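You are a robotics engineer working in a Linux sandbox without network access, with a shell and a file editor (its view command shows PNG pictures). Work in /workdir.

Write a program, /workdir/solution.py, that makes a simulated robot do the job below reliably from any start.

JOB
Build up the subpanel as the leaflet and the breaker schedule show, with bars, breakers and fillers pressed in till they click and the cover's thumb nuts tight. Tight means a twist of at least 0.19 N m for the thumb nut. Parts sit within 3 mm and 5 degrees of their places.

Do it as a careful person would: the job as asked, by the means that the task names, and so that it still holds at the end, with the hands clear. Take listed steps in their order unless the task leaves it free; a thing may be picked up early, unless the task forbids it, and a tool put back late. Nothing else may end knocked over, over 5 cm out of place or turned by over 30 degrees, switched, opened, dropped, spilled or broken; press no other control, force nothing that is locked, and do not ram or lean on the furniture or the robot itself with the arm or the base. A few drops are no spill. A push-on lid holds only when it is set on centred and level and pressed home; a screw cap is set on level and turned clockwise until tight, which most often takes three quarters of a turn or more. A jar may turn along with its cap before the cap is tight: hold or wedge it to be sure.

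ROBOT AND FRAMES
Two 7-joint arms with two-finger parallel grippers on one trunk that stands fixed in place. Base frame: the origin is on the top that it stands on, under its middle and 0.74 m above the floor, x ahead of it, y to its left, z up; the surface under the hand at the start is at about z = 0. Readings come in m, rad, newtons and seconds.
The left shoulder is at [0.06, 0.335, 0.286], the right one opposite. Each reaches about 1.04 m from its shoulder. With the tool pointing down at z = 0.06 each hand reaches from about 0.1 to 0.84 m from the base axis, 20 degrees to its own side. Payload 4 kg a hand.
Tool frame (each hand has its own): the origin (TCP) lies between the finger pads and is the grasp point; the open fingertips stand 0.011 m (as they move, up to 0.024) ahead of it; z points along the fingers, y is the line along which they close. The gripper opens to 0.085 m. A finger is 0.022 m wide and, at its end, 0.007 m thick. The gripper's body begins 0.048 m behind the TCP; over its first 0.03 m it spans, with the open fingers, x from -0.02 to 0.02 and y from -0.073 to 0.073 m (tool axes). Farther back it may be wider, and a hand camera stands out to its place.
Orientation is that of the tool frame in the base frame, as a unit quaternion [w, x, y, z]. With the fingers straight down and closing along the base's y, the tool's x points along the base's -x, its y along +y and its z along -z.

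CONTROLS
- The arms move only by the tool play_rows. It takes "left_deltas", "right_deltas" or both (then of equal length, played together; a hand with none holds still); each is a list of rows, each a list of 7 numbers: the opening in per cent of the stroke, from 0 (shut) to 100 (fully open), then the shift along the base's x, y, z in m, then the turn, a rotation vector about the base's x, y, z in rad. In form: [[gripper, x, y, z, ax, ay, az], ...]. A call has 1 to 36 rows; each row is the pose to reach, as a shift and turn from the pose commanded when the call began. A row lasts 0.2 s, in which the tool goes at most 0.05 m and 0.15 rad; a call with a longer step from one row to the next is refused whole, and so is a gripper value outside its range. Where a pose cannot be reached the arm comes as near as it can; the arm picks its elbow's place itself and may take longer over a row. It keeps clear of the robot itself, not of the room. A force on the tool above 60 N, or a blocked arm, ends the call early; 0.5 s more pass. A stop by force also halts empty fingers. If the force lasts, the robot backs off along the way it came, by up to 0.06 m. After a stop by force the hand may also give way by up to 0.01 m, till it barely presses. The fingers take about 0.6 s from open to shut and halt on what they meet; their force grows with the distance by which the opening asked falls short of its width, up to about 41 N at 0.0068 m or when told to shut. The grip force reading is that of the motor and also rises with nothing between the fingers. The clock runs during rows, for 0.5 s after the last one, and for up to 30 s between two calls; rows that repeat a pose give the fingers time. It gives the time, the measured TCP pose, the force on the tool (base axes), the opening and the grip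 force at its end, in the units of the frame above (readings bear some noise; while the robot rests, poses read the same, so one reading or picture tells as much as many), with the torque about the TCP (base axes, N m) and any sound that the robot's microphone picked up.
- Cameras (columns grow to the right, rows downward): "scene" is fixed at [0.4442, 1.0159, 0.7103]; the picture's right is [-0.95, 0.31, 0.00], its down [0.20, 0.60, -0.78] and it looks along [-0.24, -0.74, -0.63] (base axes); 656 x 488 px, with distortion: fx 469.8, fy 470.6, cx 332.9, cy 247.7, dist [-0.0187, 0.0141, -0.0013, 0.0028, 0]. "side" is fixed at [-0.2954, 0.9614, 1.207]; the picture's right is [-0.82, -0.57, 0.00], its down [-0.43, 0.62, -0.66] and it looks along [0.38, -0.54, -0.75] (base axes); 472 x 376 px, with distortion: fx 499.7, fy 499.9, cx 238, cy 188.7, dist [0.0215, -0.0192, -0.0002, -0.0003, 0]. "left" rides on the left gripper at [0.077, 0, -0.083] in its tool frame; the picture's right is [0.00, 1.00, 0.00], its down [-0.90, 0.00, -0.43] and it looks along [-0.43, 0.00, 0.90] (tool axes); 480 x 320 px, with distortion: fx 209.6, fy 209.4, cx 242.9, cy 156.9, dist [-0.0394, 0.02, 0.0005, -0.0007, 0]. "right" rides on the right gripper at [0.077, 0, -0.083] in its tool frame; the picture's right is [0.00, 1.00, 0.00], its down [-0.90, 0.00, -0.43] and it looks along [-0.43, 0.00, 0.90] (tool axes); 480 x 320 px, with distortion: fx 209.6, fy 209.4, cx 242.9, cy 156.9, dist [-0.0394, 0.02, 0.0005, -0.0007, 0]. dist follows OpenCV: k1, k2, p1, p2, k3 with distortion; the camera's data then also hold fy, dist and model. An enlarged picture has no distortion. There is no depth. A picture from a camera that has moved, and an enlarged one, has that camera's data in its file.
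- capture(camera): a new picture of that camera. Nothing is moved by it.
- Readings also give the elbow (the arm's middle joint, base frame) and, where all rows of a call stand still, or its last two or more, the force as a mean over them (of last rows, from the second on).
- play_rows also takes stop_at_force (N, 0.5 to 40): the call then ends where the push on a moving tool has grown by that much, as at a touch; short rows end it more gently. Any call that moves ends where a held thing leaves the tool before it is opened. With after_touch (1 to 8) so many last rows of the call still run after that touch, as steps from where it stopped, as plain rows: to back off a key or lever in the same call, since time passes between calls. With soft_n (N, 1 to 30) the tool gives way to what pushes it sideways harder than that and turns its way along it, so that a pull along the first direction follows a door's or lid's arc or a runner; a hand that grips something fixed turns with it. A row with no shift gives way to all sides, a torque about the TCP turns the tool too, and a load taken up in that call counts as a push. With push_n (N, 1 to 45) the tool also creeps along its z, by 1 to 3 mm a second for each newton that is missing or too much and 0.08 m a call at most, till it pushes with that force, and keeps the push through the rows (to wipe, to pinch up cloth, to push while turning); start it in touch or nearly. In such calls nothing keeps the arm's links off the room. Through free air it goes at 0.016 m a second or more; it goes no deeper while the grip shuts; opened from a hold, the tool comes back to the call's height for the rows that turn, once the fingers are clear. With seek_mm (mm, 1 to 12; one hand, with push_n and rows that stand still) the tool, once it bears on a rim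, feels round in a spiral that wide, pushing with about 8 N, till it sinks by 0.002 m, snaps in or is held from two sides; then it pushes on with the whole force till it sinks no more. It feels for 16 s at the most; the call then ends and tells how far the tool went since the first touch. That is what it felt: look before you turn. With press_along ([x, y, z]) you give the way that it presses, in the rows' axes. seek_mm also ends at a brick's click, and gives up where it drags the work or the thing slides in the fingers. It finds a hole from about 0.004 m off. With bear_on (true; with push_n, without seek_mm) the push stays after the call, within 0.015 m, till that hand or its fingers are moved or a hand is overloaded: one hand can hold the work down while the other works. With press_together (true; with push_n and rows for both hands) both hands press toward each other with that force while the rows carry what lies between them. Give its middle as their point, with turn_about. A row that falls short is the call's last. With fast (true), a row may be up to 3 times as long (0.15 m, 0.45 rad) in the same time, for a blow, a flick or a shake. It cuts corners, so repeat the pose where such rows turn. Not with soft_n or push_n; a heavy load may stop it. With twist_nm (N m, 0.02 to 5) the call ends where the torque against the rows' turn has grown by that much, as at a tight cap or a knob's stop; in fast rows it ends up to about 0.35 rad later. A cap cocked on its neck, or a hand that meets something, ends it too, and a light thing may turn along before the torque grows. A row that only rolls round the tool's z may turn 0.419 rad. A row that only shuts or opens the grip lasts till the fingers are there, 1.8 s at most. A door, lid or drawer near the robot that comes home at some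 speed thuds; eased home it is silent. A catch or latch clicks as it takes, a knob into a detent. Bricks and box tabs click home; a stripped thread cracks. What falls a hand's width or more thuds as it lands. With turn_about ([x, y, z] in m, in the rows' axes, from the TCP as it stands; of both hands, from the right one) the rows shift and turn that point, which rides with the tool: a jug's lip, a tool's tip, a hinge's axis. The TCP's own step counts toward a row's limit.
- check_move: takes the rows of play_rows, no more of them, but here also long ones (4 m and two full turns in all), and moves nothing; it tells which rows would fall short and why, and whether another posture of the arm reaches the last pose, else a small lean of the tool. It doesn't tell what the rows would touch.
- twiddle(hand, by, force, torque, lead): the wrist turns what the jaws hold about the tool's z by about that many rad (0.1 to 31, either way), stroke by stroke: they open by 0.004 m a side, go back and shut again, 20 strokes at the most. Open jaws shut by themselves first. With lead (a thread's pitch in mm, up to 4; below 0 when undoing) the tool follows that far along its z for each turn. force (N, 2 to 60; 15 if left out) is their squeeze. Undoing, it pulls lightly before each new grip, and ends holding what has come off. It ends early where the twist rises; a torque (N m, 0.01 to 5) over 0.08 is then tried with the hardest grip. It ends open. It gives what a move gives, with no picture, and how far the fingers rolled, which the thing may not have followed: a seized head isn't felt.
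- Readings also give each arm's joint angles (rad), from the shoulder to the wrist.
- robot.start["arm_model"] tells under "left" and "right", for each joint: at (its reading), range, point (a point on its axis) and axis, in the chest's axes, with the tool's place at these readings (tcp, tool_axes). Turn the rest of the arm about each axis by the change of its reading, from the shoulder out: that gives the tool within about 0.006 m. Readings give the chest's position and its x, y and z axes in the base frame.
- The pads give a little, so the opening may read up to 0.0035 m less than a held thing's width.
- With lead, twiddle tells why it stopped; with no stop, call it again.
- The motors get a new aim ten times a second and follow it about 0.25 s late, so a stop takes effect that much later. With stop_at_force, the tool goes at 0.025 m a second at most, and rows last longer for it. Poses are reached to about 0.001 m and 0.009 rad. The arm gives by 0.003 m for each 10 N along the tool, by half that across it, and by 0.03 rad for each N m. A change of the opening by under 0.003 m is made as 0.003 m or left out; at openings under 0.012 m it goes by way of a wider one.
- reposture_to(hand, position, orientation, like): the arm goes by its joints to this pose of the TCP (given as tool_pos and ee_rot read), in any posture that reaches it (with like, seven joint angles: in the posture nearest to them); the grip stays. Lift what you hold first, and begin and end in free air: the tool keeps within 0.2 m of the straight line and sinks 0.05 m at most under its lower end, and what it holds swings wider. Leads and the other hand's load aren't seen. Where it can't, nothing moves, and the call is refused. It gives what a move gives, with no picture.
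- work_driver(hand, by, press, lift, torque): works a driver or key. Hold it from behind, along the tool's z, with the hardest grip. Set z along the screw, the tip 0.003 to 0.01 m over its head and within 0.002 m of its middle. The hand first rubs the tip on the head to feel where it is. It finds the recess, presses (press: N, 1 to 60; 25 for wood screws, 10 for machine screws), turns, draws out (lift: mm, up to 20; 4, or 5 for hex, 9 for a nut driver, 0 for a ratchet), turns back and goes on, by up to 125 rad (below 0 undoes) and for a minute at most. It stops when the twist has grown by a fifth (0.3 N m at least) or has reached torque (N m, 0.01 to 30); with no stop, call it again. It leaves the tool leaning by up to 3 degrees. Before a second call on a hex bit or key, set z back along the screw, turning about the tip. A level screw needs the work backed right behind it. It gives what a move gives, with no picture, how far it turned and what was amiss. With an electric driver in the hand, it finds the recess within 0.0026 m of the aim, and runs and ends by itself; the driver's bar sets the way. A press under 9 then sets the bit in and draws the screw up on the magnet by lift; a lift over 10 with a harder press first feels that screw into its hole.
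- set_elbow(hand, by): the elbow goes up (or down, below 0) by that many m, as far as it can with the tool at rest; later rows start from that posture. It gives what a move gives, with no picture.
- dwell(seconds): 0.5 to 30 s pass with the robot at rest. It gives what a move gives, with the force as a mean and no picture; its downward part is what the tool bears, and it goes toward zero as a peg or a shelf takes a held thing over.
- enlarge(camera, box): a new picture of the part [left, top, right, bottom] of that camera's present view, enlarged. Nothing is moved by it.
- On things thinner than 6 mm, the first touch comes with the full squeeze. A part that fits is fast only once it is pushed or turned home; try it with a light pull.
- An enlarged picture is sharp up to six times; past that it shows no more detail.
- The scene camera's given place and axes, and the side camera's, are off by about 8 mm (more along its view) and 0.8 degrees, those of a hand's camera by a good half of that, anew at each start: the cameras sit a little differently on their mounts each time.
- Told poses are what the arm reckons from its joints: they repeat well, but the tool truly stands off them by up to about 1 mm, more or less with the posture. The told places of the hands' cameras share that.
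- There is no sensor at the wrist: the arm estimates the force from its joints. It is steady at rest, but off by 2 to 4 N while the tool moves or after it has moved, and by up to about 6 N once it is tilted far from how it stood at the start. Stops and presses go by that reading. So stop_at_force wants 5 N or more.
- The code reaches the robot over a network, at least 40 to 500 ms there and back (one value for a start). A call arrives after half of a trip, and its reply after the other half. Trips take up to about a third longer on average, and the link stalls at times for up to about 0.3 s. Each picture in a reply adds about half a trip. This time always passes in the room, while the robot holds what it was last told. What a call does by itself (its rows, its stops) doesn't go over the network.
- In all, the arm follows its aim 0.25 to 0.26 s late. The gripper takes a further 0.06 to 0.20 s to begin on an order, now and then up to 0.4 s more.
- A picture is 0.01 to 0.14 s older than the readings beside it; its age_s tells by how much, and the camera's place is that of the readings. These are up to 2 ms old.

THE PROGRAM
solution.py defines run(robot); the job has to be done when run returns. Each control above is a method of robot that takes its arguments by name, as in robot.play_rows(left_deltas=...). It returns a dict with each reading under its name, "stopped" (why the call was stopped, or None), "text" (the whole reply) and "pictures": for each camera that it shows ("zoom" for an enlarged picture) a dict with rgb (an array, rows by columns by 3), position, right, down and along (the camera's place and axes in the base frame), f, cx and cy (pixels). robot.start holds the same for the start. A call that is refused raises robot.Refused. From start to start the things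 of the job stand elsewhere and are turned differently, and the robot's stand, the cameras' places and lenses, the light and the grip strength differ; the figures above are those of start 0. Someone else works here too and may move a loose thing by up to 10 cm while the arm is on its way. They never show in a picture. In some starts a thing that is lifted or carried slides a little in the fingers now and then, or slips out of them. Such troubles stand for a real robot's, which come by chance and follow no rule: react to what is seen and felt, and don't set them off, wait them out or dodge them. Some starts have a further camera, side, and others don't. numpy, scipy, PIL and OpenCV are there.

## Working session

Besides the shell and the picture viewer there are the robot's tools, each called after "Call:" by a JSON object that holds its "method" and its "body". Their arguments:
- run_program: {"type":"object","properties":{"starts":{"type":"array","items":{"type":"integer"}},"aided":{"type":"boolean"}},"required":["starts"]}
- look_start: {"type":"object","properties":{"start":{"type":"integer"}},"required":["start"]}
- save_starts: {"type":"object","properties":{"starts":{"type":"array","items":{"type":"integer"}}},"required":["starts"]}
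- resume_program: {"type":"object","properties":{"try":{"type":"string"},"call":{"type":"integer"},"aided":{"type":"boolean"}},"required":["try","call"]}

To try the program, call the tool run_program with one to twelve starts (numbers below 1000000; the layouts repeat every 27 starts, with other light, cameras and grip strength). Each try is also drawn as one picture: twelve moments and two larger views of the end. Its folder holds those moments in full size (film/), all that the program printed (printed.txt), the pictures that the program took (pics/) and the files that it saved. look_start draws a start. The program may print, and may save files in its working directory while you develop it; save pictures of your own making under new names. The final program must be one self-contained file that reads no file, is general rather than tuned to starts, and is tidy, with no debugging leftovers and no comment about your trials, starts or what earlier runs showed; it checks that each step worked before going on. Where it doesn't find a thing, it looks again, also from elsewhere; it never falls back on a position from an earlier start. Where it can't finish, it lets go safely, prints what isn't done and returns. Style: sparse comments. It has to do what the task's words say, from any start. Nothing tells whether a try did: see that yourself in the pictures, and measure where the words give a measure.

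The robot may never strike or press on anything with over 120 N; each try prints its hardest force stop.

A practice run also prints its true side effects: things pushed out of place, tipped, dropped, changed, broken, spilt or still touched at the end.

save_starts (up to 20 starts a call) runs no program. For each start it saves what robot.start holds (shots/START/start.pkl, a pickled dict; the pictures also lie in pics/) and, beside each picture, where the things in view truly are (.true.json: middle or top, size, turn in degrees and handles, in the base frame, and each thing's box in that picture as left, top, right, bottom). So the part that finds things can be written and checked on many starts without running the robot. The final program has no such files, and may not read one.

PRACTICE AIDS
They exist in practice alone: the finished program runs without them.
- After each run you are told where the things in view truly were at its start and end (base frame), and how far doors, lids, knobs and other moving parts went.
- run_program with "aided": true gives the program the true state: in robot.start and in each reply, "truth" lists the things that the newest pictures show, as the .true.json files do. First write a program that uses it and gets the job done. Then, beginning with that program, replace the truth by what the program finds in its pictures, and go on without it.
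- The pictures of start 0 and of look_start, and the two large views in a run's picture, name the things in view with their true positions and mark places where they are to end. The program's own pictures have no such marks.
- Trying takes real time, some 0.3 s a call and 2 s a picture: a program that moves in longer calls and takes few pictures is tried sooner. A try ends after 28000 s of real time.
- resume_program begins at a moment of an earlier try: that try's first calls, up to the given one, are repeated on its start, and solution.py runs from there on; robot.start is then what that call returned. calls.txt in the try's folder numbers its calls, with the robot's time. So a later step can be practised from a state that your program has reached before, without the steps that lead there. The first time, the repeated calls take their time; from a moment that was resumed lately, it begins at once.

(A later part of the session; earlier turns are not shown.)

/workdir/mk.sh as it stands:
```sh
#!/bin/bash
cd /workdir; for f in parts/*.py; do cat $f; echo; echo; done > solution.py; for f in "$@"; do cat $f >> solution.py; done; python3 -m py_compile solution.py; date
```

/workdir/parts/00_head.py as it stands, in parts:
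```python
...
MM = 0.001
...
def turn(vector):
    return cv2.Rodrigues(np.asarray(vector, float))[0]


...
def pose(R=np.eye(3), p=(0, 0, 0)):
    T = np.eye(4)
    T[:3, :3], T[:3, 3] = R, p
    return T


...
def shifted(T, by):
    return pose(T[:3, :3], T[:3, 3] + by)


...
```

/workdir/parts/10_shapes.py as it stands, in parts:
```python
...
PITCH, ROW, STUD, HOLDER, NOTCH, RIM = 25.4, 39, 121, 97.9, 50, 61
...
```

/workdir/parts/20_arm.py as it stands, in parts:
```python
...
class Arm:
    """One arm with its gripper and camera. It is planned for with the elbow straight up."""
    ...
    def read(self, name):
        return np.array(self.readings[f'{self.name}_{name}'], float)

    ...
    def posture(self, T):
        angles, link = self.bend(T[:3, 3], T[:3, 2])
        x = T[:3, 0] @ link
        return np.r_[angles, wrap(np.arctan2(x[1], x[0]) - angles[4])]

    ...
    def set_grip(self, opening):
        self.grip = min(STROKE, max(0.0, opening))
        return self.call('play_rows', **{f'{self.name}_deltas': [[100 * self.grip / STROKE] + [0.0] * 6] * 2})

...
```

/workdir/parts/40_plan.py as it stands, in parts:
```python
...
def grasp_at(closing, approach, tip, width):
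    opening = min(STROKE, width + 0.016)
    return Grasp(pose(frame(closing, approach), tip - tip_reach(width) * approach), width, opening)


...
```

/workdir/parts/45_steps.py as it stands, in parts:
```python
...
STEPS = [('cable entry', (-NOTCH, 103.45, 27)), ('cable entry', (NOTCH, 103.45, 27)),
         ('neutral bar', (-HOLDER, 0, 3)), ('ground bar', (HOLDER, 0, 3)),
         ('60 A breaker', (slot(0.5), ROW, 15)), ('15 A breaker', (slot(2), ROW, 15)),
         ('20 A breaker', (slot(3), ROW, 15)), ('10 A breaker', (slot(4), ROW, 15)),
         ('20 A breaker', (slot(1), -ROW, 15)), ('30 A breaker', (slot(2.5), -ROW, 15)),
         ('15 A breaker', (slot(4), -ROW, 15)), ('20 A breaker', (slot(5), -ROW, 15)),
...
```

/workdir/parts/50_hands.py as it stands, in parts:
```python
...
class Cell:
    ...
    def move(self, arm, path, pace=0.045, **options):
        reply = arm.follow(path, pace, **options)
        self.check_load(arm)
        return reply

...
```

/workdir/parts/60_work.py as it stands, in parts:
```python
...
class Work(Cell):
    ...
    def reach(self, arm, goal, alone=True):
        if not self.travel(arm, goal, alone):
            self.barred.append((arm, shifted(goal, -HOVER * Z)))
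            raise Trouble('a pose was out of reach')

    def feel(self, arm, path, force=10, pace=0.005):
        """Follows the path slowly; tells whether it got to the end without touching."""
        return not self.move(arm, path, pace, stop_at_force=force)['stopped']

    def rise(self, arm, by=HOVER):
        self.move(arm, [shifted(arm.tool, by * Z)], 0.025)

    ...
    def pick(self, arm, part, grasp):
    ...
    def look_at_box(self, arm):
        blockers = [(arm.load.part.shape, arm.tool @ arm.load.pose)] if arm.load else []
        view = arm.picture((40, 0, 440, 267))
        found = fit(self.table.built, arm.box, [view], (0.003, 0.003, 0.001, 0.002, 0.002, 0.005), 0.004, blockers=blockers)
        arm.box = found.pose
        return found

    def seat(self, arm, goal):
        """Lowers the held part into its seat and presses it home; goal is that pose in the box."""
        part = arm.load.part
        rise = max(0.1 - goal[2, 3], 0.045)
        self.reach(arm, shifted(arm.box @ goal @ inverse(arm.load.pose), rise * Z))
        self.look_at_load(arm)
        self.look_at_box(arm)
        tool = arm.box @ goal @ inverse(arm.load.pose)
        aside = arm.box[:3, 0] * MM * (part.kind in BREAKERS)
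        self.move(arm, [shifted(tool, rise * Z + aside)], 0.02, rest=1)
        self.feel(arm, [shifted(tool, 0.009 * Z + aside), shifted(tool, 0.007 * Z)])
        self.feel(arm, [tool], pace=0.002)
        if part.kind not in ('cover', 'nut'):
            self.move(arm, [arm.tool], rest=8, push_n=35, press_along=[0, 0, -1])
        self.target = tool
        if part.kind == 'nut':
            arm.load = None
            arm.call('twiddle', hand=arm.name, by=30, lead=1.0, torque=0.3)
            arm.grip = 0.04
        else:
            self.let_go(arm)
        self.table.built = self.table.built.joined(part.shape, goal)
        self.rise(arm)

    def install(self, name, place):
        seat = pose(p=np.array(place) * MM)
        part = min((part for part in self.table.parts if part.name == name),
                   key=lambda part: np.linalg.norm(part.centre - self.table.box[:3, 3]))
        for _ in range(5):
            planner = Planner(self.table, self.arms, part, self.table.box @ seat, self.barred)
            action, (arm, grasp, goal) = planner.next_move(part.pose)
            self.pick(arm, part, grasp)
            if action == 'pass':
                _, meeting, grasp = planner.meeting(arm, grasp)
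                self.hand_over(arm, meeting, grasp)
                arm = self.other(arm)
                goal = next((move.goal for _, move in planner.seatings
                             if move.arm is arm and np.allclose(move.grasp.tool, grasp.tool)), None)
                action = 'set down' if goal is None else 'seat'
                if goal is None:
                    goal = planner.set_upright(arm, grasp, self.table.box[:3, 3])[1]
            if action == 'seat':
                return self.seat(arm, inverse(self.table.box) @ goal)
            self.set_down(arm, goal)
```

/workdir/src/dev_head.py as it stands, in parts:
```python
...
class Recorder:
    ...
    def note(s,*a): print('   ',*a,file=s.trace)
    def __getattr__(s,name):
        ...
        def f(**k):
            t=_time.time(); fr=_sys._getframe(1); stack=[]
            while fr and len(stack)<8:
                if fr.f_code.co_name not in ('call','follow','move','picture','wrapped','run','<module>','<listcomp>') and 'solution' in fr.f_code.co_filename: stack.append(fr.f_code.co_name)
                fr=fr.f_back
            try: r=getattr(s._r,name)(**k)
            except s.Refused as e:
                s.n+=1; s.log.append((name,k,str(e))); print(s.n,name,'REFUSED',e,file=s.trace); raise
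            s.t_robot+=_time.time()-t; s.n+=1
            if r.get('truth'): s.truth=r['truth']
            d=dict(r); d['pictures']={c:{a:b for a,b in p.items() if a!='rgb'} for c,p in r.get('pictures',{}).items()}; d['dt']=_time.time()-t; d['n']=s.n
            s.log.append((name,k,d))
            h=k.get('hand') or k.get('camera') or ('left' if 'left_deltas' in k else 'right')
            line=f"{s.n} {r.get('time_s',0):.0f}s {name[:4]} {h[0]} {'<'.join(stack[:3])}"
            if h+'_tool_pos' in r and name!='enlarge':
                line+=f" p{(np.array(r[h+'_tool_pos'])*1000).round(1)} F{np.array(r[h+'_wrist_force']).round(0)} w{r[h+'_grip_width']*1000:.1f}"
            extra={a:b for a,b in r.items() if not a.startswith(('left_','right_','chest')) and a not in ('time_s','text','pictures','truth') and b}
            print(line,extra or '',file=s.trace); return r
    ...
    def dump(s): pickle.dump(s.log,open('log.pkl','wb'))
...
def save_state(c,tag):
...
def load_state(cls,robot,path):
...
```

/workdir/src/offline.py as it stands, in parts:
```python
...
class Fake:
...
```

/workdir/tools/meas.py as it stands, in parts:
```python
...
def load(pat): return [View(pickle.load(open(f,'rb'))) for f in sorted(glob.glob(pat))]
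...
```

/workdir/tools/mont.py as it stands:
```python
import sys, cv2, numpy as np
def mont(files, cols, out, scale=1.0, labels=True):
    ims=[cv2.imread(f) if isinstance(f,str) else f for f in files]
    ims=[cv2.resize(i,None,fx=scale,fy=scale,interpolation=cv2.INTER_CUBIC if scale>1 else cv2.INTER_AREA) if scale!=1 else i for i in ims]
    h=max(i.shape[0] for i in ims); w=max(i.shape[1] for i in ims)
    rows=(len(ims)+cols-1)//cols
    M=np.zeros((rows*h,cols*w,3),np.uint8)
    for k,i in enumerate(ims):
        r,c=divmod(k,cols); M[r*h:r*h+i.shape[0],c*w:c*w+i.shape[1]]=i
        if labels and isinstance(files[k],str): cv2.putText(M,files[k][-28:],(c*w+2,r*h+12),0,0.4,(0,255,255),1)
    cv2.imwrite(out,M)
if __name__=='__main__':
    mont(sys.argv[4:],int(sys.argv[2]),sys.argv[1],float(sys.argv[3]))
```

```bash
cd /workdir && awk '/STEP 0/{f=1} f' runs/013_start0/trace.txt | grep -v enla | cut -c1-190
```

```text
    STEP 0 cable entry
72 186s play l travel<reach<pick p[190.2 514.6 135.7] F[-0.  2.  1.] w28.8 {"left joints allow a turn about the tool's z of": [4.363, -5.061]}
73 187s play l travel<reach<pick p[190.1 515.7 241. ] F[-0.  1. -1.] w28.8 {"left joints allow a turn about the tool's z of": [2.793, -5.061]}
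74 192s repo l reposture<travel<reach p[190.5 514.5 239.9] F[ 1.  2. -1.] w28.8 
75 193s play l travel<reach<pick p[190.7 514.5 136. ] F[1. 2. 0.] w28.8 {"left joints allow a turn about the tool's z of": [4.363, -5.061]}
    sight cable entry [ 0.5 -0.3  0.6 -0.   0.  -0.4]
77 195s play l pick<install p[190.4 514.1  69.5] F[1. 1. 1.] w28.8 {"left joints allow a turn about the tool's z of": [4.363, -4.887]}
78 197s play l feel<pick<install p[191.1 514.6  36.8] F[ 2.  1. -0.] w28.8 {"left joints allow a turn about the tool's z of": [4.363, -4.887]}
79 199s play l set_grip<close<pick p[191.2 514.7  36.9] F[ 2.  1. -0.] w13.1 {"left joints allow a turn about the tool's z of": [4.363, -4.887]}
80 201s play l rise<pick<install p[192.  514.6 137.4] F[0. 2. 0.] w13.1 {"left joints allow a turn about the tool's z of": [4.363, -5.061]}
81 204s play l travel<reach<set_down p[441.4 529.5 136.6] F[-0.  1.  0.] w13.1 {"left joints allow a turn about the tool's z of": [3.491, -4.538]}
    load moved [-0.1  0.2 -0.3  0.3 -0.  -0. ] support 0.86
83 207s play l set_down<install p[443.  527.8  64.9] F[ 1.  0. -0.] w13.1 {"left joints allow a turn about the tool's z of": [3.491, -4.363]}
84 209s play l feel<set_down<install p[442.6 528.2  38.7] F[ 2. -1. -0.] w13.1 {"left joints allow a turn about the tool's z of": [3.491, -4.363]}
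85 210s play l feel<set_down<install p[442.6 528.3  36.8] F[ 1. -0.  3.] w13.1 {"left joints allow a turn about the tool's z of": [3.491, -4.363]}
86 212s play l set_grip<let_go<set_down p[442.3 528.3  35.7] F[-1.  2.  1.] w28.8 {"left joints allow a turn about the tool's z of": [3.491, -4.363]}
87 214s play l rise<set_down<install p[442.5 528.6 136.4] F[ 1.  2. -0.] w28.8 {"left joints allow a turn about the tool's z of": [3.491, -4.538]}
88 215s play l travel<reach<pick p[436.4 527.8 137.5] F[ 1.  1. -1.] w28.8 {"left joints allow a turn about the tool's z of": [3.665, -4.538]}
    sight cable entry [-0.4 -0.2  0.8  0.   0.1 -0.2]
90 217s play l pick<install p[435.1 527.7  69.5] F[-0.  0.  0.] w28.8 {"left joints allow a turn about the tool's z of": [3.665, -4.538]}
91 219s play l feel<pick<install p[435.2 528.5  38.3] F[ 0.  1. -0.] w28.8 {"left joints allow a turn about the tool's z of": [3.665, -4.538]}
92 221s play l set_grip<close<pick p[435.4 528.5  39. ] F[ 1.  1. -0.] w13.1 {"left joints allow a turn about the tool's z of": [3.665, -4.538]}
93 223s play l rise<pick<install p[435.3 528.2 139.2] F[1. 0. 0.] w13.1 {"left joints allow a turn about the tool's z of": [3.665, -4.538]}
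94 226s play l travel<reach<seat p[422.8 169.9 138.1] F[-1.  0. -1.] w13.1 {"left joints allow a turn about the tool's z of": [2.967, -5.411]}
    load moved [ 0.5 -0.   0.4  0.1 -0.1 -0.4] support 0.88
    box moved [ 0.1  0.  -0.1  0.1  0.  -0. ] support 0.83
97 229s play l seat<install p[423.2 171.5 138.9] F[0. 1. 0.] w13.1 {"left joints allow a turn about the tool's z of": [2.967, -5.411]}
98 232s play l feel<seat<install p[423.7 171.1  72.2] F[-1.  0. -2.] w13.1 {"left joints allow a turn about the tool's z of": [2.967, -5.236]}
99 234s play l feel<seat<install p[423.8 170.8  66. ] F[0. 0. 1.] w13.1 {"left joints allow a turn about the tool's z of": [2.967, -5.236]}
100 236s play l seat<install p[423.8 170.8  65.7] F[-8.  5. 34.] w13.1 {"left joints allow a turn about the tool's z of": [2.967, -5.236]}
101 238s play l set_grip<let_go<seat p[423.8 170.9  65.8] F[ 1. -0.  0.] w28.8 {"left joints allow a turn about the tool's z of": [2.967, -5.236]}
102 240s play l rise<seat<install p[423.3 171.1 151.7] F[0. 2. 0.] w28.8 {"left joints allow a turn about the tool's z of": [3.142, -5.411]}
    target [423.27 171.02  65.6 ]
    STATE 1 at call 102
    STEP 1 cable entry
103 244s play l travel<reach<pick p[359.1 560.  137.5] F[-1.  2.  0.] w28.8 {"left joints allow a turn about the tool's z of": [2.618, -5.934]}
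    sight cable entry [-0.  -0.1  0.7  0.   0.   0.3]
105 247s play l pick<install p[358.8 561.3  69.6] F[0. 1. 1.] w28.8 {"left joints allow a turn about the tool's z of": [2.443, -5.934]}
106 249s play l feel<pick<install p[358.  561.5  38.9] F[1. 2. 1.] w28.8 {"left joints allow a turn about the tool's z of": [2.443, -5.934]}
107 251s play l set_grip<close<pick p[358.  561.5  38.9] F[1. 2. 1.] w13.1 {"left joints allow a turn about the tool's z of": [2.443, -5.934]}
108 254s play l rise<pick<install p[358.1 561.4 138.9] F[0. 2. 1.] w13.1 {"left joints allow a turn about the tool's z of": [2.618, -5.934]}
109 259s play l travel<reach<seat p[423.2  69.8 138.7] F[-0.  1. -0.] w13.1 {"left joints allow a turn about the tool's z of": [6.283, -1.92]}
    load moved [ 0.5 -0.4  0.2  0.2 -0.1 -0.1] support 0.88
    box moved [ 0.1  0.3  0.1  0.   0.1 -0.1] support 0.82
112 262s play l seat<install p[422.4  67.8 139. ] F[2. 1. 0.] w13.1 {"left joints allow a turn about the tool's z of": [6.283, -1.92]}
113 266s play l feel<seat<install p[423.5  68.7  72.5] F[-0.  1.  2.] w13.1 {"left joints allow a turn about the tool's z of": [6.283, -1.92]}
114 267s play l feel<seat<install p[422.7  68.9  66.1] F[ 1.  2. -1.] w13.1 {"left joints allow a turn about the tool's z of": [6.283, -1.92]}
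115 270s play l seat<install p[423.7  68.4  65.8] F[-7.  8. 35.] w13.1 {"left joints allow a turn about the tool's z of": [6.283, -1.92]}
116 272s play l set_grip<let_go<seat p[423.7  68.5  65.9] F[ 2.  2. -1.] w28.8 {"left joints allow a turn about the tool's z of": [6.283, -1.92]}
117 274s play l rise<seat<install p[422.2  68.9 148.8] F[-0.  0.  0.] w28.8 {"left joints allow a turn about the tool's z of": [6.283, -1.92]}
    target [422.95  68.69  65.91]
    STATE 2 at call 117
    STEP 2 neutral bar
118 279s play l travel<park<travel p[122.6 684.1 299.7] F[ 0.  0. -1.] w28.8 {"left joints allow a turn about the tool's z of": [4.712, -2.443]}
119 280s play l travel<park<travel p[122.5 684.1 299.7] F[-0.  0. -0.] w28.8 {"left joints allow a turn about the tool's z of": [4.712, -2.443]}
120 283s repo l reposture<travel<park p[122.2 684.4 299.8] F[ 0.  1. -0.] w28.8 
121 284s play l travel<park<travel p[123.8 684.2 300.5] F[-0.  1.  2.] w28.8 {"left joints allow a turn about the tool's z of": [4.887, -1.396]}
122 292s play r travel<reach<pick p[140.9 221.6 274.2] F[-3.  1. -3.] w40.3 {'right hand out of reach, approached as far as the arm can': 'row 30 (row 30: the arm would meet the other arm; s
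123 293s play r travel<reach<pick p[141.  221.5 274.1] F[-3.  1. -3.] w40.3 {"right joints allow a turn about the tool's z of": [1.745, -4.887]}
124 296s repo r reposture<travel<reach p[140.7 222.3 240.5] F[-3.  2. -3.] w40.3 
125 298s play r travel<reach<pick p[140.5 221.4 126.9] F[-2.  1. -0.] w40.3 {"right joints allow a turn about the tool's z of": [2.269, -0.873]}
    sight neutral bar [ 1.4  0.5 -0.1  0.  -0.   0.1]
127 300s play r pick<install p[142.7 222.2  48.4] F[-2.  2. -1.] w40.3 {"right joints allow a turn about the tool's z of": [2.269, -1.222]}
128 302s play r feel<pick<install p[142.7 222.1  27.3] F[-2.  1.  1.] w40.3 {"right joints allow a turn about the tool's z of": [2.269, -1.222]}
129 303s play r set_grip<close<pick p[142.7 222.   27.2] F[-2.  1.  1.] w24.0 {"right joints allow a turn about the tool's z of": [2.269, -1.222]}
130 305s play r rise<pick<install p[142.3 221.9 127.3] F[-2.  3. -2.] w24.0 {"right joints allow a turn about the tool's z of": [2.269, -0.873]}
131 309s play r travel<reach<hand_over p[384.5 -64.5 156.8] F[-0. -1. -0.] w24.0 {"right joints allow a turn about the tool's z of": [4.014, -4.538]}
132 310s play r travel<reach<hand_over p[383.9 -64.1 239.9] F[-3.  0. -1.] w24.0 {"right joints allow a turn about the tool's z of": [3.665, -4.712]}
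133 314s repo r reposture<travel<reach p[384.8 -64.4 240.4] F[-0.  0. -0.] w24.0 
134 315s play r travel<reach<hand_over p[384.1 -64.2 156.5] F[-2.  0.  1.] w24.0 {"right joints allow a turn about the tool's z of": [4.014, -4.538]}
    load moved [ 0.1  0.1 -0.9 -0.5  0.7 -0.1] support 0.81
136 320s play l travel<reach<hand_over p[335.3  27.2 218.6] F[0. 2. 2.] w24.0 {"left joints allow a turn about the tool's z of": [6.283, -0.524]}
137 321s play l travel<reach<hand_over p[335.   27.  239.7] F[ 1.  1. -1.] w24.0 {"left joints allow a turn about the tool's z of": [6.283, -0.349]}
138 324s repo l reposture<travel<reach p[335.2  27.8 239.9] F[1. 2. 0.] w24.0 
139 325s play l travel<reach<hand_over p[334.8  27.3 217.8] F[-1.  2. -0.] w24.0 {"left joints allow a turn about the tool's z of": [6.283, -0.698]}
141 327s play l hand_over<install p[334.8 -11.7 180.1] F[-0.  1.  0.] w24.0 {"left joints allow a turn about the tool's z of": [6.283, -0.698]}
142 329s play l feel<hand_over<install p[333.2 -29.8 162.8] F[ 0.  1. -1.] w24.0 {"left joints allow a turn about the tool's z of": [5.061, -0.873]}
143 330s play l set_grip<close<hand_over p[333.4 -29.4 162.7] F[-0.  1. -1.] w8.0 {"left joints allow a turn about the tool's z of": [5.061, -0.873]}
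144 332s play r set_grip<let_go<hand_over p[384.2 -64.2 156.6] F[-2.  1.  1.] w39.7 {"right joints allow a turn about the tool's z of": [4.014, -4.538]}
145 333s play r hand_over<install p[ 384.2 -122.   213.2] F[-1.  0.  1.] w39.7 {"right joints allow a turn about the tool's z of": [4.014, -4.538]}
146 338s play r travel<park<hand_over p[ 121.7 -683.1  300.3] F[-4.  2. -2.] w39.7 {"right joints allow a turn about the tool's z of": [5.061, -2.094]}
147 343s play l travel<reach<seat p[345.3 218.6 142.5] F[ 1. -1.  1.] w8.0 {"left joints allow a turn about the tool's z of": [4.887, -4.189]}
    load moved [-0.4  0.4 -1.   0.3  0.3 -0.3] support 0.81
    box moved [ 0.3 -0.2  0.2  0.1  0.1  0. ] support 0.79
150 346s play l seat<install p[344.2 218.7 140.1] F[0. 2. 1.] w8.0 {"left joints allow a turn about the tool's z of": [4.887, -4.189]}
151 350s play l feel<seat<install p[345.2 219.   50.6] F[-0.  2.  1.] w8.0 {"left joints allow a turn about the tool's z of": [4.712, -4.014]}
152 352s play l feel<seat<install p[344.7 218.   45. ] F[-1. -0.  1.] w8.0 {"left joints allow a turn about the tool's z of": [4.712, -4.014]}
153 354s play l seat<install p[344.4 218.   43.7] F[-7.  1. 35.] w8.0 {"left joints allow a turn about the tool's z of": [4.712, -4.014], 'heard': 'snap'}
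154 356s play l set_grip<let_go<seat p[344.3 217.8  44. ] F[ 1. -1.  2.] w23.7 {"left joints allow a turn about the tool's z of": [4.712, -4.014]}
155 358s play l rise<seat<install p[344.7 218.8 130.9] F[ 1.  2. -1.] w24.0 {"left joints allow a turn about the tool's z of": [4.887, -4.189]}
    target [344.9  218.83  43.88]
    STATE 3 at call 155
    STEP 3 ground bar
156 363s play l travel<reach<pick p[488.5 -60.4 126.2] F[ 0.  1. -0.] w39.7 {"left joints allow a turn about the tool's z of": [2.269, -4.887]}
    sight ground bar [-0.4 -0.5  0.6  0.  -0.1 -0.2]
158 365s play l pick<install p[488.7 -59.9  49.3] F[-1.  2. -0.] w39.7 {"left joints allow a turn about the tool's z of": [2.443, -5.061]}
159 367s play l feel<pick<install p[488.6 -60.7  27.5] F[ 1.  1. -0.] w39.7 {"left joints allow a turn about the tool's z of": [2.443, -5.061]}
160 369s play l set_grip<close<pick p[488.7 -60.7  28. ] F[1. 1. 1.] w24.0 {"left joints allow a turn about the tool's z of": [2.443, -5.061]}
161 371s play l rise<pick<install p[488.8 -60.8 128.5] F[ 0. -0. -1.] w24.0 {"left joints allow a turn about the tool's z of": [2.269, -4.887]}
162 375s play l travel<reach<hand_over p[383.6 -85.  155.5] F[ 2.  1. -1.] w24.0 {"left joints allow a turn about the tool's z of": [4.887, -3.665]}
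163 376s play l travel<reach<hand_over p[384.  -85.7 241. ] F[ 0.  2. -1.] w24.0 {"left joints allow a turn about the tool's z of": [4.887, -3.316]}
164 380s repo l reposture<travel<reach p[384.1 -85.9 240.6] F[ 0.  2. -1.] w24.0 
165 381s play l travel<reach<hand_over p[384.2 -85.6 155.8] F[ 0.  2. -0.] w24.0 {"left joints allow a turn about the tool's z of": [4.887, -3.84]}
    load moved [-0.6 -0.1 -0.8  1.   0.1  0.2] support 0.87
167 387s play r travel<reach<hand_over p[ 335.2 -177.8  217. ] F[-1. -0. -1.] w23.7 {"right joints allow a turn about the tool's z of": [0.873, -5.411]}
169 389s play r hand_over<install p[ 336.1 -138.7  178.7] F[-1. -1.  0.] w23.7 {"right joints allow a turn about the tool's z of": [1.047, -5.236]}
170 390s play r feel<hand_over<install p[ 336.8 -121.6  162.8] F[ 0. -1.  1.] w23.7 {"right joints allow a turn about the tool's z of": [1.047, -6.283]}
171 392s play r set_grip<close<hand_over p[ 336.6 -121.6  162.3] F[ 0. -2.  1.] w8.0 {"right joints allow a turn about the tool's z of": [1.047, -6.283]}
172 394s play l set_grip<let_go<hand_over p[384.2 -85.4 156. ] F[-0.  2. -0.] w39.7 {"left joints allow a turn about the tool's z of": [4.887, -3.84]}
173 395s play l hand_over<install p[383.2 -28.6 212.8] F[-1.  1. -1.] w39.7 {"left joints allow a turn about the tool's z of": [4.712, -3.665]}
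174 401s play l travel<park<hand_over p[123.7 684.4 300.3] F[1. 3. 0.] w39.7 {"left joints allow a turn about the tool's z of": [2.618, -4.538]}
175 402s play l travel<park<hand_over p[122.3 683.8 300.1] F[-0.  1.  0.] w39.7 {"left joints allow a turn about the tool's z of": [2.618, -4.538]}
176 405s repo l reposture<travel<park p[122.5 684.8 300. ] F[-0. -0.  0.] w39.7 
177 406s play l travel<park<hand_over p[122.4 683.9 299.8] F[1. 1. 0.] w39.7 {"left joints allow a turn about the tool's z of": [2.793, -3.491]}
178 412s play r travel<reach<seat p[343.1  23.4 140.2] F[-2.  1.  1.] w8.0 {"right joints allow a turn about the tool's z of": [3.142, -4.887]}
    load moved [-0.3 -0.6  0.2  0.2  0.7 -0.1] support 0.85
    box moved [ 0.3 -0.3  0.1  0.   0.1 -0. ] support 0.78
181 414s play r seat<install p[344.3  22.2 141.4] F[-2.  2.  1.] w8.0 {"right joints allow a turn about the tool's z of": [3.142, -4.887]}
182 419s play r feel<seat<install p[344.7  21.7  51. ] F[-1.  2. -2.] w8.0 {"right joints allow a turn about the tool's z of": [3.142, -4.887]}
183 421s play r feel<seat<install p[345.1  22.5  45.9] F[-4.  0.  2.] w8.0 {"right joints allow a turn about the tool's z of": [3.142, -4.887]}
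184 423s play r seat<install p[345.5  22.9  44.8] F[-10.  -8.  36.] w8.0 {"right joints allow a turn about the tool's z of": [3.142, -4.887]}
185 426s play r set_grip<let_go<seat p[345.4  22.8  45.1] F[-2.  2. -0.] w24.0 {"right joints allow a turn about the tool's z of": [3.142, -4.887]}
186 428s play r rise<seat<install p[345.2  22.3 128.9] F[-2.  2. -1.] w24.0 {"right joints allow a turn about the tool's z of": [3.142, -4.887]}
    target [344.57  22.25  44.06]
    STATE 4 at call 186
    STEP 4 60 A breaker
187 434s play r travel<park<travel p[ 123.  -684.6  298.8] F[-1.  2.  0.] w24.0 {"right joints allow a turn about the tool's z of": [3.491, -3.665]}
188 436s play r travel<park<travel p[ 122.1 -684.2  298.9] F[-2.  2.  0.] w24.0 {"right joints allow a turn about the tool's z of": [3.491, -3.665]}
189 439s repo r reposture<travel<park p[ 122.5 -684.5  300.5] F[-1.  2. -1.] w24.0 
190 440s play r travel<park<travel p[ 122.6 -684.3  299.4] F[-1.  2. -1.] w24.0 {"right joints allow a turn about the tool's z of": [2.443, -3.84]}
191 446s play l travel<reach<pick p[ 290.6 -304.1  130.7] F[ 1.  2. -0.] w85.1 {"left joints allow a turn about the tool's z of": [5.934, -1.571]}
    sight 60 A breaker [-0.9 -0.7  0.7  0.1 -0.   0.1]
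193 448s play l pick<install p[ 288.9 -303.5   86.6] F[1. 0. 0.] w85.1 {"left joints allow a turn about the tool's z of": [5.934, -1.571]}
194 451s play l feel<pick<install p[ 289.3 -304.4   31.2] F[2. 1. 0.] w85.1 {"left joints allow a turn about the tool's z of": [5.934, -1.745]}
195 453s play l set_grip<close<pick p[ 289.3 -304.5   31.1] F[1. 2. 1.] w76.0 {"left joints allow a turn about the tool's z of": [5.934, -1.745]}
196 455s play l rise<pick<install p[ 289.3 -305.1  131.1] F[-0.  2. -1.] w76.0 {"left joints allow a turn about the tool's z of": [5.934, -1.571]}
197 462s play l travel<reach<set_down p[ 201.9 -168.3  132.7] F[ 2.  1. -3.] w76.0 {"left joints allow a turn about the tool's z of": [1.571, -5.411]}
198 463s play l travel<reach<set_down p[ 201.8 -166.9  240.3] F[ 2.  2. -3.] w76.0 {"left joints allow a turn about the tool's z of": [1.745, -5.236]}
199 468s repo l reposture<travel<reach p[ 201.5 -167.9  239.9] F[ 0.  2. -2.] w76.0 
200 469s play l travel<reach<set_down p[ 202.3 -168.4  132.8] F[ 2.  0. -1.] w76.0 {"left joints allow a turn about the tool's z of": [1.571, -5.585]}
    load moved [ 2.   0.2  2.3 -0.   2.6 -0.1] support 0.57
202 472s play l set_down<install p[ 204.  -167.6   62.7] F[ 1.  1. -0.] w76.0 {"left joints allow a turn about the tool's z of": [1.396, -5.76]}
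203 474s play l feel<set_down<install p[ 204.1 -167.5   36. ] F[ 3.  1. -1.] w76.0 {"left joints allow a turn about the tool's z of": [1.396, -5.76]}
204 475s play l feel<set_down<install p[ 203.2 -168.4   33.9] F[ 2. -0.  1.] w76.0 {"left joints allow a turn about the tool's z of": [1.396, -5.76]}
205 477s play l set_grip<let_go<set_down p[ 203.3 -168.3   33.8] F[ 3. -1.  1.] w85.1 {"left joints allow a turn about the tool's z of": [1.396, -5.76]}
206 479s play l rise<set_down<install p[ 203.5 -168.7  133.1] F[1. 2. 1.] w85.1 {"left joints allow a turn about the tool's z of": [1.571, -5.76]}
207 481s play l travel<reach<pick p[ 196.3 -168.5  168.1] F[-0.  2.  1.] w56.3 {"left joints allow a turn about the tool's z of": [1.92, -3.316]}
    sight 60 A breaker [ 2.1  0.   0.1  0.1 -0.5 -0.2]
209 484s play l pick<install p[ 197.7 -167.3  105.2] F[-1.  1.  1.] w56.3 {"left joints allow a turn about the tool's z of": [1.92, -2.793]}
210 486s play l feel<pick<install p[ 196.4 -168.1   67.7] F[0. 1. 0.] w56.3 {"left joints allow a turn about the tool's z of": [2.094, -2.618]}
211 488s play l set_grip<close<pick p[ 197.1 -168.9   68.4] F[-0.  1. -0.] w40.0 {"left joints allow a turn about the tool's z of": [2.094, -2.618]}
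212 490s play l rise<pick<install p[ 196.9 -168.   168.2] F[ 2.  2. -2.] w40.0 {"left joints allow a turn about the tool's z of": [1.92, -3.142]}
213 497s play l travel<reach<seat p[359.1 171.1 168.4] F[ 0.  0. -1.] w40.0 {"left joints allow a turn about the tool's z of": [5.061, -2.443]}
214 499s play l travel<reach<seat p[358.8 171.4 240.2] F[ 1.  2. -3.] w40.0 {"left joints allow a turn about the tool's z of": [5.061, -2.269]}
215 504s repo l reposture<travel<reach p[358.9 171.6 239.7] F[-0.  1. -2.] w40.0 
216 506s play l travel<reach<seat p[358.  172.1 168.1] F[ 1.  1. -3.] w40.0 {"left joints allow a turn about the tool's z of": [6.283, -2.443]}
    load moved [-0.1 -0.1 -0.6 -0.4  0.2 -0.1] support 0.74
    box moved [-0.2  0.6 -0.1  0.  -0.   0. ] support 0.79
219 508s play l seat<install p[359.  171.6 168.6] F[ 2.  0. -3.] w40.0 {"left joints allow a turn about the tool's z of": [6.283, -2.443]}
220 512s play l feel<seat<install p[359.1 171.7  90.3] F[ 0.  1. -3.] w40.0 {"left joints allow a turn about the tool's z of": [6.283, -2.269]}
221 514s play l feel<seat<install p[359.2 172.2  84.7] F[ 0. -1.  4.] w40.0 {"left joints allow a turn about the tool's z of": [6.283, -2.269]}
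222 516s play l seat<install p[358.5 172.3  83.7] F[-8.  2. 34.] w40.0 {"left joints allow a turn about the tool's z of": [6.283, -2.269], 'heard': 'snap'}
223 519s play l set_grip<let_go<seat p[358.5 172.4  83.7] F[-0.  0.  1.] w56.3 {"left joints allow a turn about the tool's z of": [6.283, -2.269]}
224 521s play l rise<seat<install p[358.5 173.8 170.3] F[-1.  1. -1.] w56.3 {"left joints allow a turn about the tool's z of": [6.283, -2.443]}
    target [358.85 172.62  82.96]
    STATE 5 at call 224
    STEP 5 15 A breaker
225 529s play l travel<reach<pick p[ 318.7 -180.   121.2] F[-2. -0.  0.] w85.1 {"left joints allow a turn about the tool's z of": [2.269, -4.189]}
    sight 15 A breaker [-0.8 -1.9 -0.3 -0.   0.3 -0.2]
227 531s play l pick<install p[ 318.  -181.3   59.4] F[-2.  0.  1.] w85.1 {"left joints allow a turn about the tool's z of": [2.269, -4.014]}
228 533s play l feel<pick<install p[ 317.4 -180.7   21.6] F[-1.  0.  0.] w85.1 {"left joints allow a turn about the tool's z of": [2.443, -4.014]}
229 535s play l set_grip<close<pick p[ 317.7 -180.6   21.5] F[-2.  1.  1.] w76.0 {"left joints allow a turn about the tool's z of": [2.443, -4.014]}
230 537s play l rise<pick<install p[ 318.  -181.3  121.6] F[-1.  0. -0.] w76.0 {"left joints allow a turn about the tool's z of": [2.269, -4.189]}
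231 540s play l travel<reach<set_down p[ 226.2 -162.4  134.2] F[ 2.  1. -0.] w76.0 {"left joints allow a turn about the tool's z of": [2.269, -5.411]}
232 542s play l travel<reach<set_down p[ 226.6 -162.5  239.5] F[ 1.  3. -2.] w76.0 {"left joints allow a turn about the tool's z of": [2.269, -5.236]}
233 546s repo l reposture<travel<reach p[ 227.  -163.4  240. ] F[ 2.  0. -2.] w76.0 
234 548s play l travel<reach<set_down p[ 227.3 -163.1  133.6] F[ 2.  2. -0.] w76.0 {"left joints allow a turn about the tool's z of": [2.269, -5.585]}
    load moved [-0.1  0.5  0.3 -0.2 -0.1 -0. ] support 0.84
236 550s play l set_down<install p[ 228.2 -163.8   64.7] F[ 2.  1. -0.] w76.0 {"left joints allow a turn about the tool's z of": [2.094, -5.76]}
237 552s play l feel<set_down<install p[ 227.5 -163.4   37.5] F[ 0.  2. -0.] w76.0 {"left joints allow a turn about the tool's z of": [2.094, -5.76]}
238 553s play l feel<set_down<install p[ 227.4 -163.7   35.2] F[0. 1. 4.] w76.0 {"left joints allow a turn about the tool's z of": [2.094, -5.76]}
239 554s play l set_grip<let_go<set_down p[ 227.4 -163.4   33.8] F[0. 2. 1.] w85.1 {"left joints allow a turn about the tool's z of": [2.094, -5.76]}
240 556s play l rise<set_down<install p[ 228.1 -163.3  134.1] F[ 1.  0. -0.] w85.1 {"left joints allow a turn about the tool's z of": [2.269, -5.585]}
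241 559s play l travel<reach<pick p[ 219.3 -168.6  167.7] F[-0.  2.  0.] w56.0 {"left joints allow a turn about the tool's z of": [2.443, -3.491]}
    sight 15 A breaker [-0.5  0.3  0.9  0.3 -0.4  0. ]
243 561s play l pick<install p[ 219.2 -167.6  105.8] F[-0.  2.  1.] w56.0 {"left joints allow a turn about the tool's z of": [2.443, -2.967]}
244 563s play l feel<pick<install p[ 219.2 -168.2   69.5] F[0. 2. 0.] w56.0 {"left joints allow a turn about the tool's z of": [2.443, -2.967]}
245 565s play l set_grip<close<pick p[ 219.2 -168.2   69.6] F[0. 2. 0.] w40.0 {"left joints allow a turn about the tool's z of": [2.443, -2.967]}
246 567s play l rise<pick<install p[ 219.3 -167.7  169.8] F[-1.  2. -1.] w40.0 {"left joints allow a turn about the tool's z of": [2.443, -3.316]}
247 574s play l travel<reach<seat p[357.5 133.2 169.1] F[ 0.  1. -0.] w40.0 {"left joints allow a turn about the tool's z of": [6.283, -2.269]}
248 575s play l travel<reach<seat p[357.6 132.8 240.1] F[ 1.  1. -1.] w40.0 {"left joints allow a turn about the tool's z of": [5.061, -2.269]}
249 580s repo l reposture<travel<reach p[358.  132.9 239.7] F[ 0.  2. -2.] w40.0 
250 582s play l travel<reach<seat p[358.1 133.4 170. ] F[ 1.  1. -1.] w40.0 {"left joints allow a turn about the tool's z of": [6.283, -2.269]}
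    load moved [-0.5 -0.5  0.1  0.1  0.3  0.1] support 0.75
    box moved [ 0.2 -0.2  0.1 -0.1 -0.2 -0. ] support 0.85
253 584s play l seat<install p[358.1 132.8 169.2] F[ 1.  1. -1.] w40.0 {"left joints allow a turn about the tool's z of": [6.283, -2.269]}
254 588s play l feel<seat<install p[358.9 134.   92.1] F[ 1.  0. -0.] w40.0 {"left joints allow a turn about the tool's z of": [6.283, -2.094]}
255 590s play l feel<seat<install p[358.2 133.7  85.9] F[0. 1. 3.] w40.0 {"left joints allow a turn about the tool's z of": [6.283, -2.094]}
256 592s play l seat<install p[358.5 133.9  84.6] F[-5.  6. 34.] w40.0 {"left joints allow a turn about the tool's z of": [6.283, -2.094], 'heard': 'snap'}
257 595s play l set_grip<let_go<seat p[358.5 133.9  84.6] F[-1.  2.  1.] w56.0 {"left joints allow a turn about the tool's z of": [6.283, -2.094]}
258 596s play l rise<seat<install p[357.8 134.  171.5] F[0. 2. 1.] w56.0 {"left joints allow a turn about the tool's z of": [6.283, -2.269]}
    target [358.34 133.86  84.7 ]
    STATE 6 at call 258
```

View /workdir/runs/013_start0/film.png

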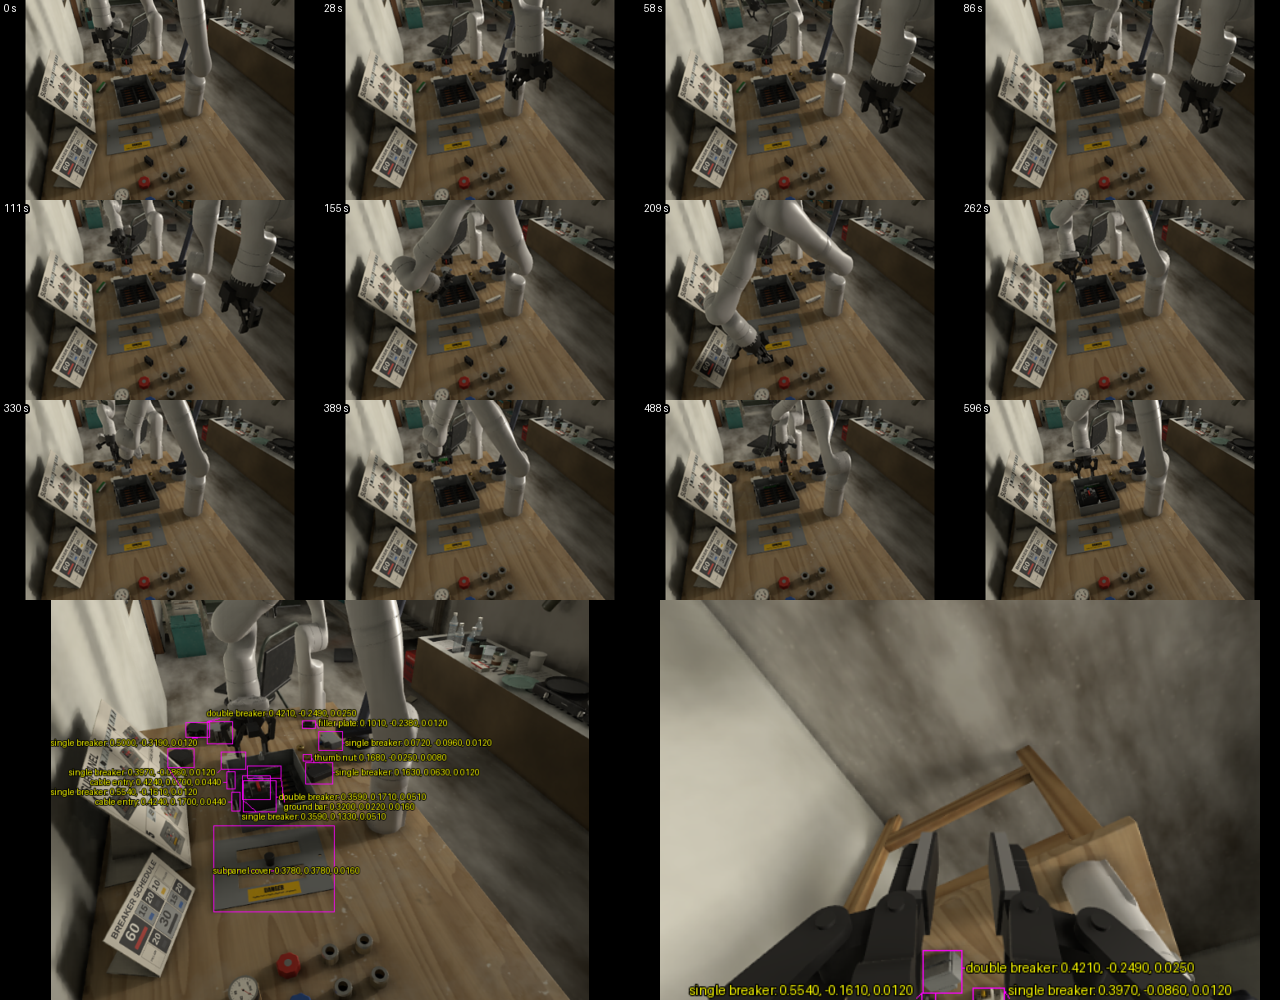

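```bash
cd /workdir && sed -i "s/and a not in ('time_s','text','pictures','truth') and b}/and a not in ('time_s','text','pictures','truth') and 'joints allow' not in a and b}/" src/dev_head.py && cat > /tmp/a.py <<'EOF'
exec(open('/workdir/src/offline.py').read())
d='runs/013_start0'; st=pickle.load(open(d+'/start.pkl','rb')); L=pickle.load(open(d+'/log.pkl','rb'))
for i,(n,k,r) in enumerate(L):
    if n=='reposture_to':
        h=k['hand']
        for j in (i-3,i-2,i):
            q=L[j][2]
            if h+'_tool_pos' not in q: continue
            a=Arm(Fake(st),h,q); print(j+1,h[0],a.joints,a.posture(a.tool),a.read('elbow')) if j!=i else None
print(L[121][2]['text'][:700])
print(L[152][2]['text'][-400:])
EOF
python3 /tmp/a.py
```

```text
3 l [ 0.    0.24 -0.5   1.54  0.12  1.39  2.63] [-0.39  0.2   0.    1.56  0.    1.38  2.75] [0.16 0.34 0.7 ]
4 l [-0.14 -0.22 -0.58  2.02 -0.42  1.28  0.97] [-0.9  -0.19  0.    2.04 -0.28  1.2   0.75] [-0.04  0.35  0.7 ]
13 l [ 0.31 -0.17  0.64  1.93  0.24  1.37  2.46] [ 1.07 -0.11  0.    1.91  0.14  1.34  2.61] [-0.01  0.32  0.7 ]
35 r [ 0.99  0.96  0.84  0.75 -0.83  1.88 -1.64] [ 1.25  0.85  0.    0.78 -0.24  1.73 -1.9 ] [ 0.25 -0.05  0.53]
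46 r [ 0.9   0.42 -0.86  2.33  1.39  1.14  2.19] [0.25 0.33 0.   2.3  1.32 0.8  2.28] [ 0.18 -0.2   0.67]
53 r [-0.61  0.18 -0.96  1.75  0.16  1.29  1.54] [-1.4   0.14  0.    1.73  0.01  1.27  1.73] [ 0.12 -0.38  0.7 ]
67 l [-0.12  0.73 -0.93  1.35  0.43  1.63  2.11] [-0.6   0.55  0.    1.37 -0.02  1.54  2.54] [0.33 0.31 0.6 ]
72 l [ 0.06  0.51  1.07  2.19 -0.3   1.02  0.74] [0.84 0.35 0.   2.17 0.11 0.97 0.16] [0.27 0.35 0.65]
117 l [-0.68  0.5   0.09  1.75 -0.05  0.9  -2.14] [-0.63  0.5   0.    1.75  0.    0.9  -2.19] [0.22 0.21 0.66]
118 l [ 0.65  0.17  0.89  1.76 -0.15  1.28 -1.56] [ 1.4   0.14  0.    1.74 -0.01  1.26 -1.74] [0.12 0.38 0.7 ]
121 r [-1.3   0.13 -0.12  1.74  0.02  1.26  1.71] [-1.4   0.14  0.    1.73  0.    1.26  1.74] [ 0.07 -0.39  0.7 ]
122 r [ 1.03  0.78  0.92  1.06 -0.59  1.55  1.52] [1.42 0.63 0.   1.08 0.   1.44 1.15] [ 0.22 -0.08  0.59]
130 r [ 1.41  0.75  0.01  1.35 -0.01  1.04  1.15] [ 1.42  0.75  0.    1.35 -0.    1.04  1.15] [ 0.11 -0.05  0.59]
131 r [-0.55  0.73  0.99  2.2   0.58  0.32 -0.31] [ 0.14  0.48  0.    2.22  1.28  0.83 -0.96] [ 0.29 -0.48  0.6 ]
136 l [ 0.33  0.35 -0.77  2.25 -1.04  0.56 -2.61] [-0.29  0.25  0.    2.27 -1.23  0.8  -2.44] [0.19 0.38 0.68]
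161 l [-0.46  0.87 -0.56  1.24  0.45  1.15  1.05] [-0.74  0.79  0.    1.25 -0.    1.09  1.35] [0.35 0.19 0.56]
162 l [ 0.06  0.76 -0.9   2.04 -0.58  0.13  0.02] [-0.55  0.54  0.    2.06 -1.49  0.64  0.76] [0.34 0.35 0.6 ]
173 l [-0.25  0.38 -0.22  2.09 -1.18  0.67  0.52] [-0.42  0.37  0.    2.09 -1.24  0.74  0.57] [0.21 0.3  0.68]
174 l [ 0.81  0.16  0.7   1.74 -0.11  1.28  0.48] [ 1.39  0.15  0.    1.72 -0.    1.28  0.35] [0.1  0.39 0.7 ]
186 r [ 0.9   0.55 -0.02  1.74  0.03  0.86  0.85] [0.89 0.55 0.   1.74 0.01 0.86 0.87] [ 0.2  -0.16  0.65]
187 r [-0.58  0.2  -0.99  1.75  0.17  1.29  0.48] [-1.4   0.15  0.    1.73  0.    1.27  0.7 ] [ 0.13 -0.39  0.7 ]
196 l [-0.8   0.85 -0.38  1.4  -0.38  0.59 -1.9 ] [-1.01  0.81  0.    1.41 -0.8   0.7  -1.62] [0.28 0.11 0.56]
197 l [-0.48  1.51 -1.48  1.03  0.51  1.6   1.65] [-0.9   1.09  0.    1.05 -0.7   1.69  2.42] [0.44 0.14 0.32]
212 l [-1.46  0.61  0.26  1.48 -0.16  1.07  1.97] [-1.31  0.61  0.    1.47  0.01  1.06  1.83] [0.09 0.09 0.63]
213 l [-1.5   0.74  1.6   2.09 -0.8   1.2  -1.1 ] [-0.49  0.26  0.    2.07  0.01  0.81 -2.06] [0.09 0.04 0.59]
230 l [-1.23  0.89 -0.46  1.55  1.26  1.26  0.81] [-1.49  0.82  0.    1.57  0.99  1.01  0.94] [0.18 0.03 0.55]
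231 l [-0.23  1.21 -1.23  1.54  0.36  0.93  1.36] [-0.82  0.81  0.    1.57 -0.85  1.17  2.32] [0.44 0.25 0.44]
246 l [-1.45  0.63  0.31  1.45 -0.2   1.1   1.51] [-1.27  0.62  0.    1.44  0.01  1.08  1.35] [0.1  0.08 0.62]
247 l [-1.54  0.7   1.49  2.03 -0.76  1.18 -1.28] [-0.59  0.3   0.    2.    0.    0.84 -2.15] [0.08 0.06 0.61]
time_s: 291.7
left_tool_pos: [0.1228, 0.6847, 0.3002]
left_ee_rot: [-0.001, 0.0, 1.0, 0.001]
left_wrist_force: [0.9, 0.5, 0.8]
left_ft_torque: [-0.07, 0.18, -0.06]
left_grip_width: 0.0288
left_gripper_force: 0.0
left_joint angles: [-1.319, 0.14, 0.091, 1.731, -0.01, 1.269, -1.73]
left_elbow: [0.069, 0.3879, 0.7021]
right_tool_pos: [0.1409, 0.2216, 0.2742]
right_ee_rot: [0.001, 0.991, 0.137, -0.001]
right_wrist_force: [-3.3, 1.0, -3.0]
right_ft_torque: [-0.01, -0.42, -0.01]
right_grip_width: 0.0403
right_gripper_force: 0.0
right_joint angles: [1.033, 0.78, -0.915, 1.059, 0.59, 1.546, -1.522]
right_elbow: [0.2169, -0.083, 0.5879]
right hand out of reach, approached as far as the arm can: row 3
 1.3, -1.01]
right_ft_torque: [-0.12, -0.46, 0.06]
right_grip_width: 0.0397
right_gripper_force: 0.1
right_joint angles: [-0.808, 0.159, 0.691, 1.742, -0.099, 1.288, 1.0]
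right_elbow: [0.104, -0.3859, 0.701]
left joints allow a turn about the tool's z of: [4.712, -4.014]
chest position: [-0.0, -0.0002, 0.286]
chest axes: [[1.0, 0.0, 0.0004], [0.0, 1.0, 0.0003], [-0.0004, -0.0003, 1.0]]
heard: snap
```

```bash
cd /workdir && python3 - <<'EOF'
s=open('parts/60_work.py').read()
s=s.replace("""        self.look_at_box(arm)
        tool = arm.box""","""        if part.kind != 'cover':
            self.look_at_box(arm)
        tool = arm.box""")
s=s.replace("""            self.pick(arm, part, grasp)
""","""            if action == 'seat' and part.kind == 'cover':
                self.reach(arm, shifted(goal @ grasp.tool, 0.045 * Z))
                self.look_at_box(arm)
            self.pick(arm, part, grasp)
""")
open('parts/60_work.py','w').write(s)
EOF
cat > src/e7.py <<'EOF'
def run(robot):
    t=_time.time()
    c,robot=load_state(Work,robot,'/workdir/runs/013_start0/state_6.pkl')
    try:
        arm=c.arms[1]; arm.grip=0.024
        g=grasp_at(X,-Z,np.array([0,0,16.4])*MM,0.008)
        tool=max((arm.box@pose(turn(a*Z),np.array([HOLDER,0,3])*MM)@g.tool for a in (0,np.pi)),key=arm.slack)
        c.reach(arm,shifted(tool,0.09*Z)); c.look_at_box(arm); c.feel(arm,[shifted(tool,0.002*Z)]); arm.set_grip(0)
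        c.move(arm,[arm.tool],rest=8,push_n=35,press_along=[0,0,-1]); arm.set_grip(0.024); c.rise(arm)
        for k in range(6,15):
            save_state(c,k); robot.note('STEP',k,STEPS[k][0])
            c.install(*STEPS[k]); robot.note('target',c.target[:3,3]*1000)
        save_state(c,15)
    finally: robot.dump(); print('real',round(_time.time()-t),round(robot.t_robot))
EOF
./mk.sh src/dev_head.py src/e7.py
```

```text
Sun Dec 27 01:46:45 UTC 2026
```

Call:
{"method": "resume_program", "body": {"try": "013_start0", "call": 258, "aided": true}}

```text
start 0: the program ran to its end; ended at 1207 s after 280 calls; force stops 0; side effects: none; picture: runs/014_start0/film.png
truly, at the start (base frame, m): cable entry middle [0.186, 0.512, 0.017], turned 34.0 degrees; cable entry middle [0.36, 0.561, 0.017], turned -59.0 degrees; subpanel cover middle [0.378, 0.378, 0.016], turned 174.0 degrees; double breaker middle [0.291, -0.302, 0.025], turned -112.0 degrees; single breaker middle [0.317, -0.181, 0.012], turned 3.0 degrees; single breaker middle [0.163, 0.063, 0.012], turned 106.0 degrees; single breaker middle [0.397, -0.086, 0.012], turned 85.0 degrees; single breaker middle [0.5, -0.319, 0.012], turned -124.0 degrees; double breaker middle [0.421, -0.249, 0.025], turned -90.0 degrees; single breaker middle [0.072, -0.096, 0.012], turned -169.0 degrees; single breaker middle [0.554, -0.161, 0.012], turned 35.0 degrees; neutral bar middle [0.119, 0.215, 0.007], turned 105.0 degrees; ground bar middle [0.501, -0.04, 0.007], turned 150.0 degrees; filler plate middle [0.101, -0.238, 0.012], turned 63.0 degrees; thumb nut middle [0.168, -0.025, 0.008], turned -75.0 degrees; filler plate middle [0.297, -0.087, 0.012], turned 96.0 degrees
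truly, at the end (base frame, m): cable entry middle [0.424, 0.17, 0.044], turned -90.0 degrees; cable entry middle [0.424, 0.07, 0.044], turned 90.0 degrees; subpanel cover middle [0.32, 0.12, 0.077], turned -90.0 degrees; double breaker middle [0.359, 0.171, 0.051], turned -90.0 degrees; single breaker middle [0.359, 0.133, 0.051], turned -90.0 degrees; single breaker middle [0.359, 0.107, 0.051], turned -90.0 degrees; single breaker middle [0.359, 0.082, 0.051], turned -90.0 degrees; single breaker middle [0.281, 0.056, 0.051], turned -90.0 degrees; double breaker middle [0.281, 0.12, 0.051], turned -90.0 degrees; single breaker middle [0.281, 0.082, 0.051], turned -90.0 degrees; single breaker middle [0.281, 0.158, 0.051], turned -90.0 degrees; neutral bar middle [0.32, 0.218, 0.015], turned 90.0 degrees; ground bar middle [0.32, 0.022, 0.016], turned -90.0 degrees; filler plate middle [0.281, 0.184, 0.07], turned -90.0 degrees; thumb nut middle [0.168, -0.025, 0.008], turned -75.0 degrees; filler plate middle [0.358, 0.057, 0.072], turned -91.0 degrees
real 244 223
```

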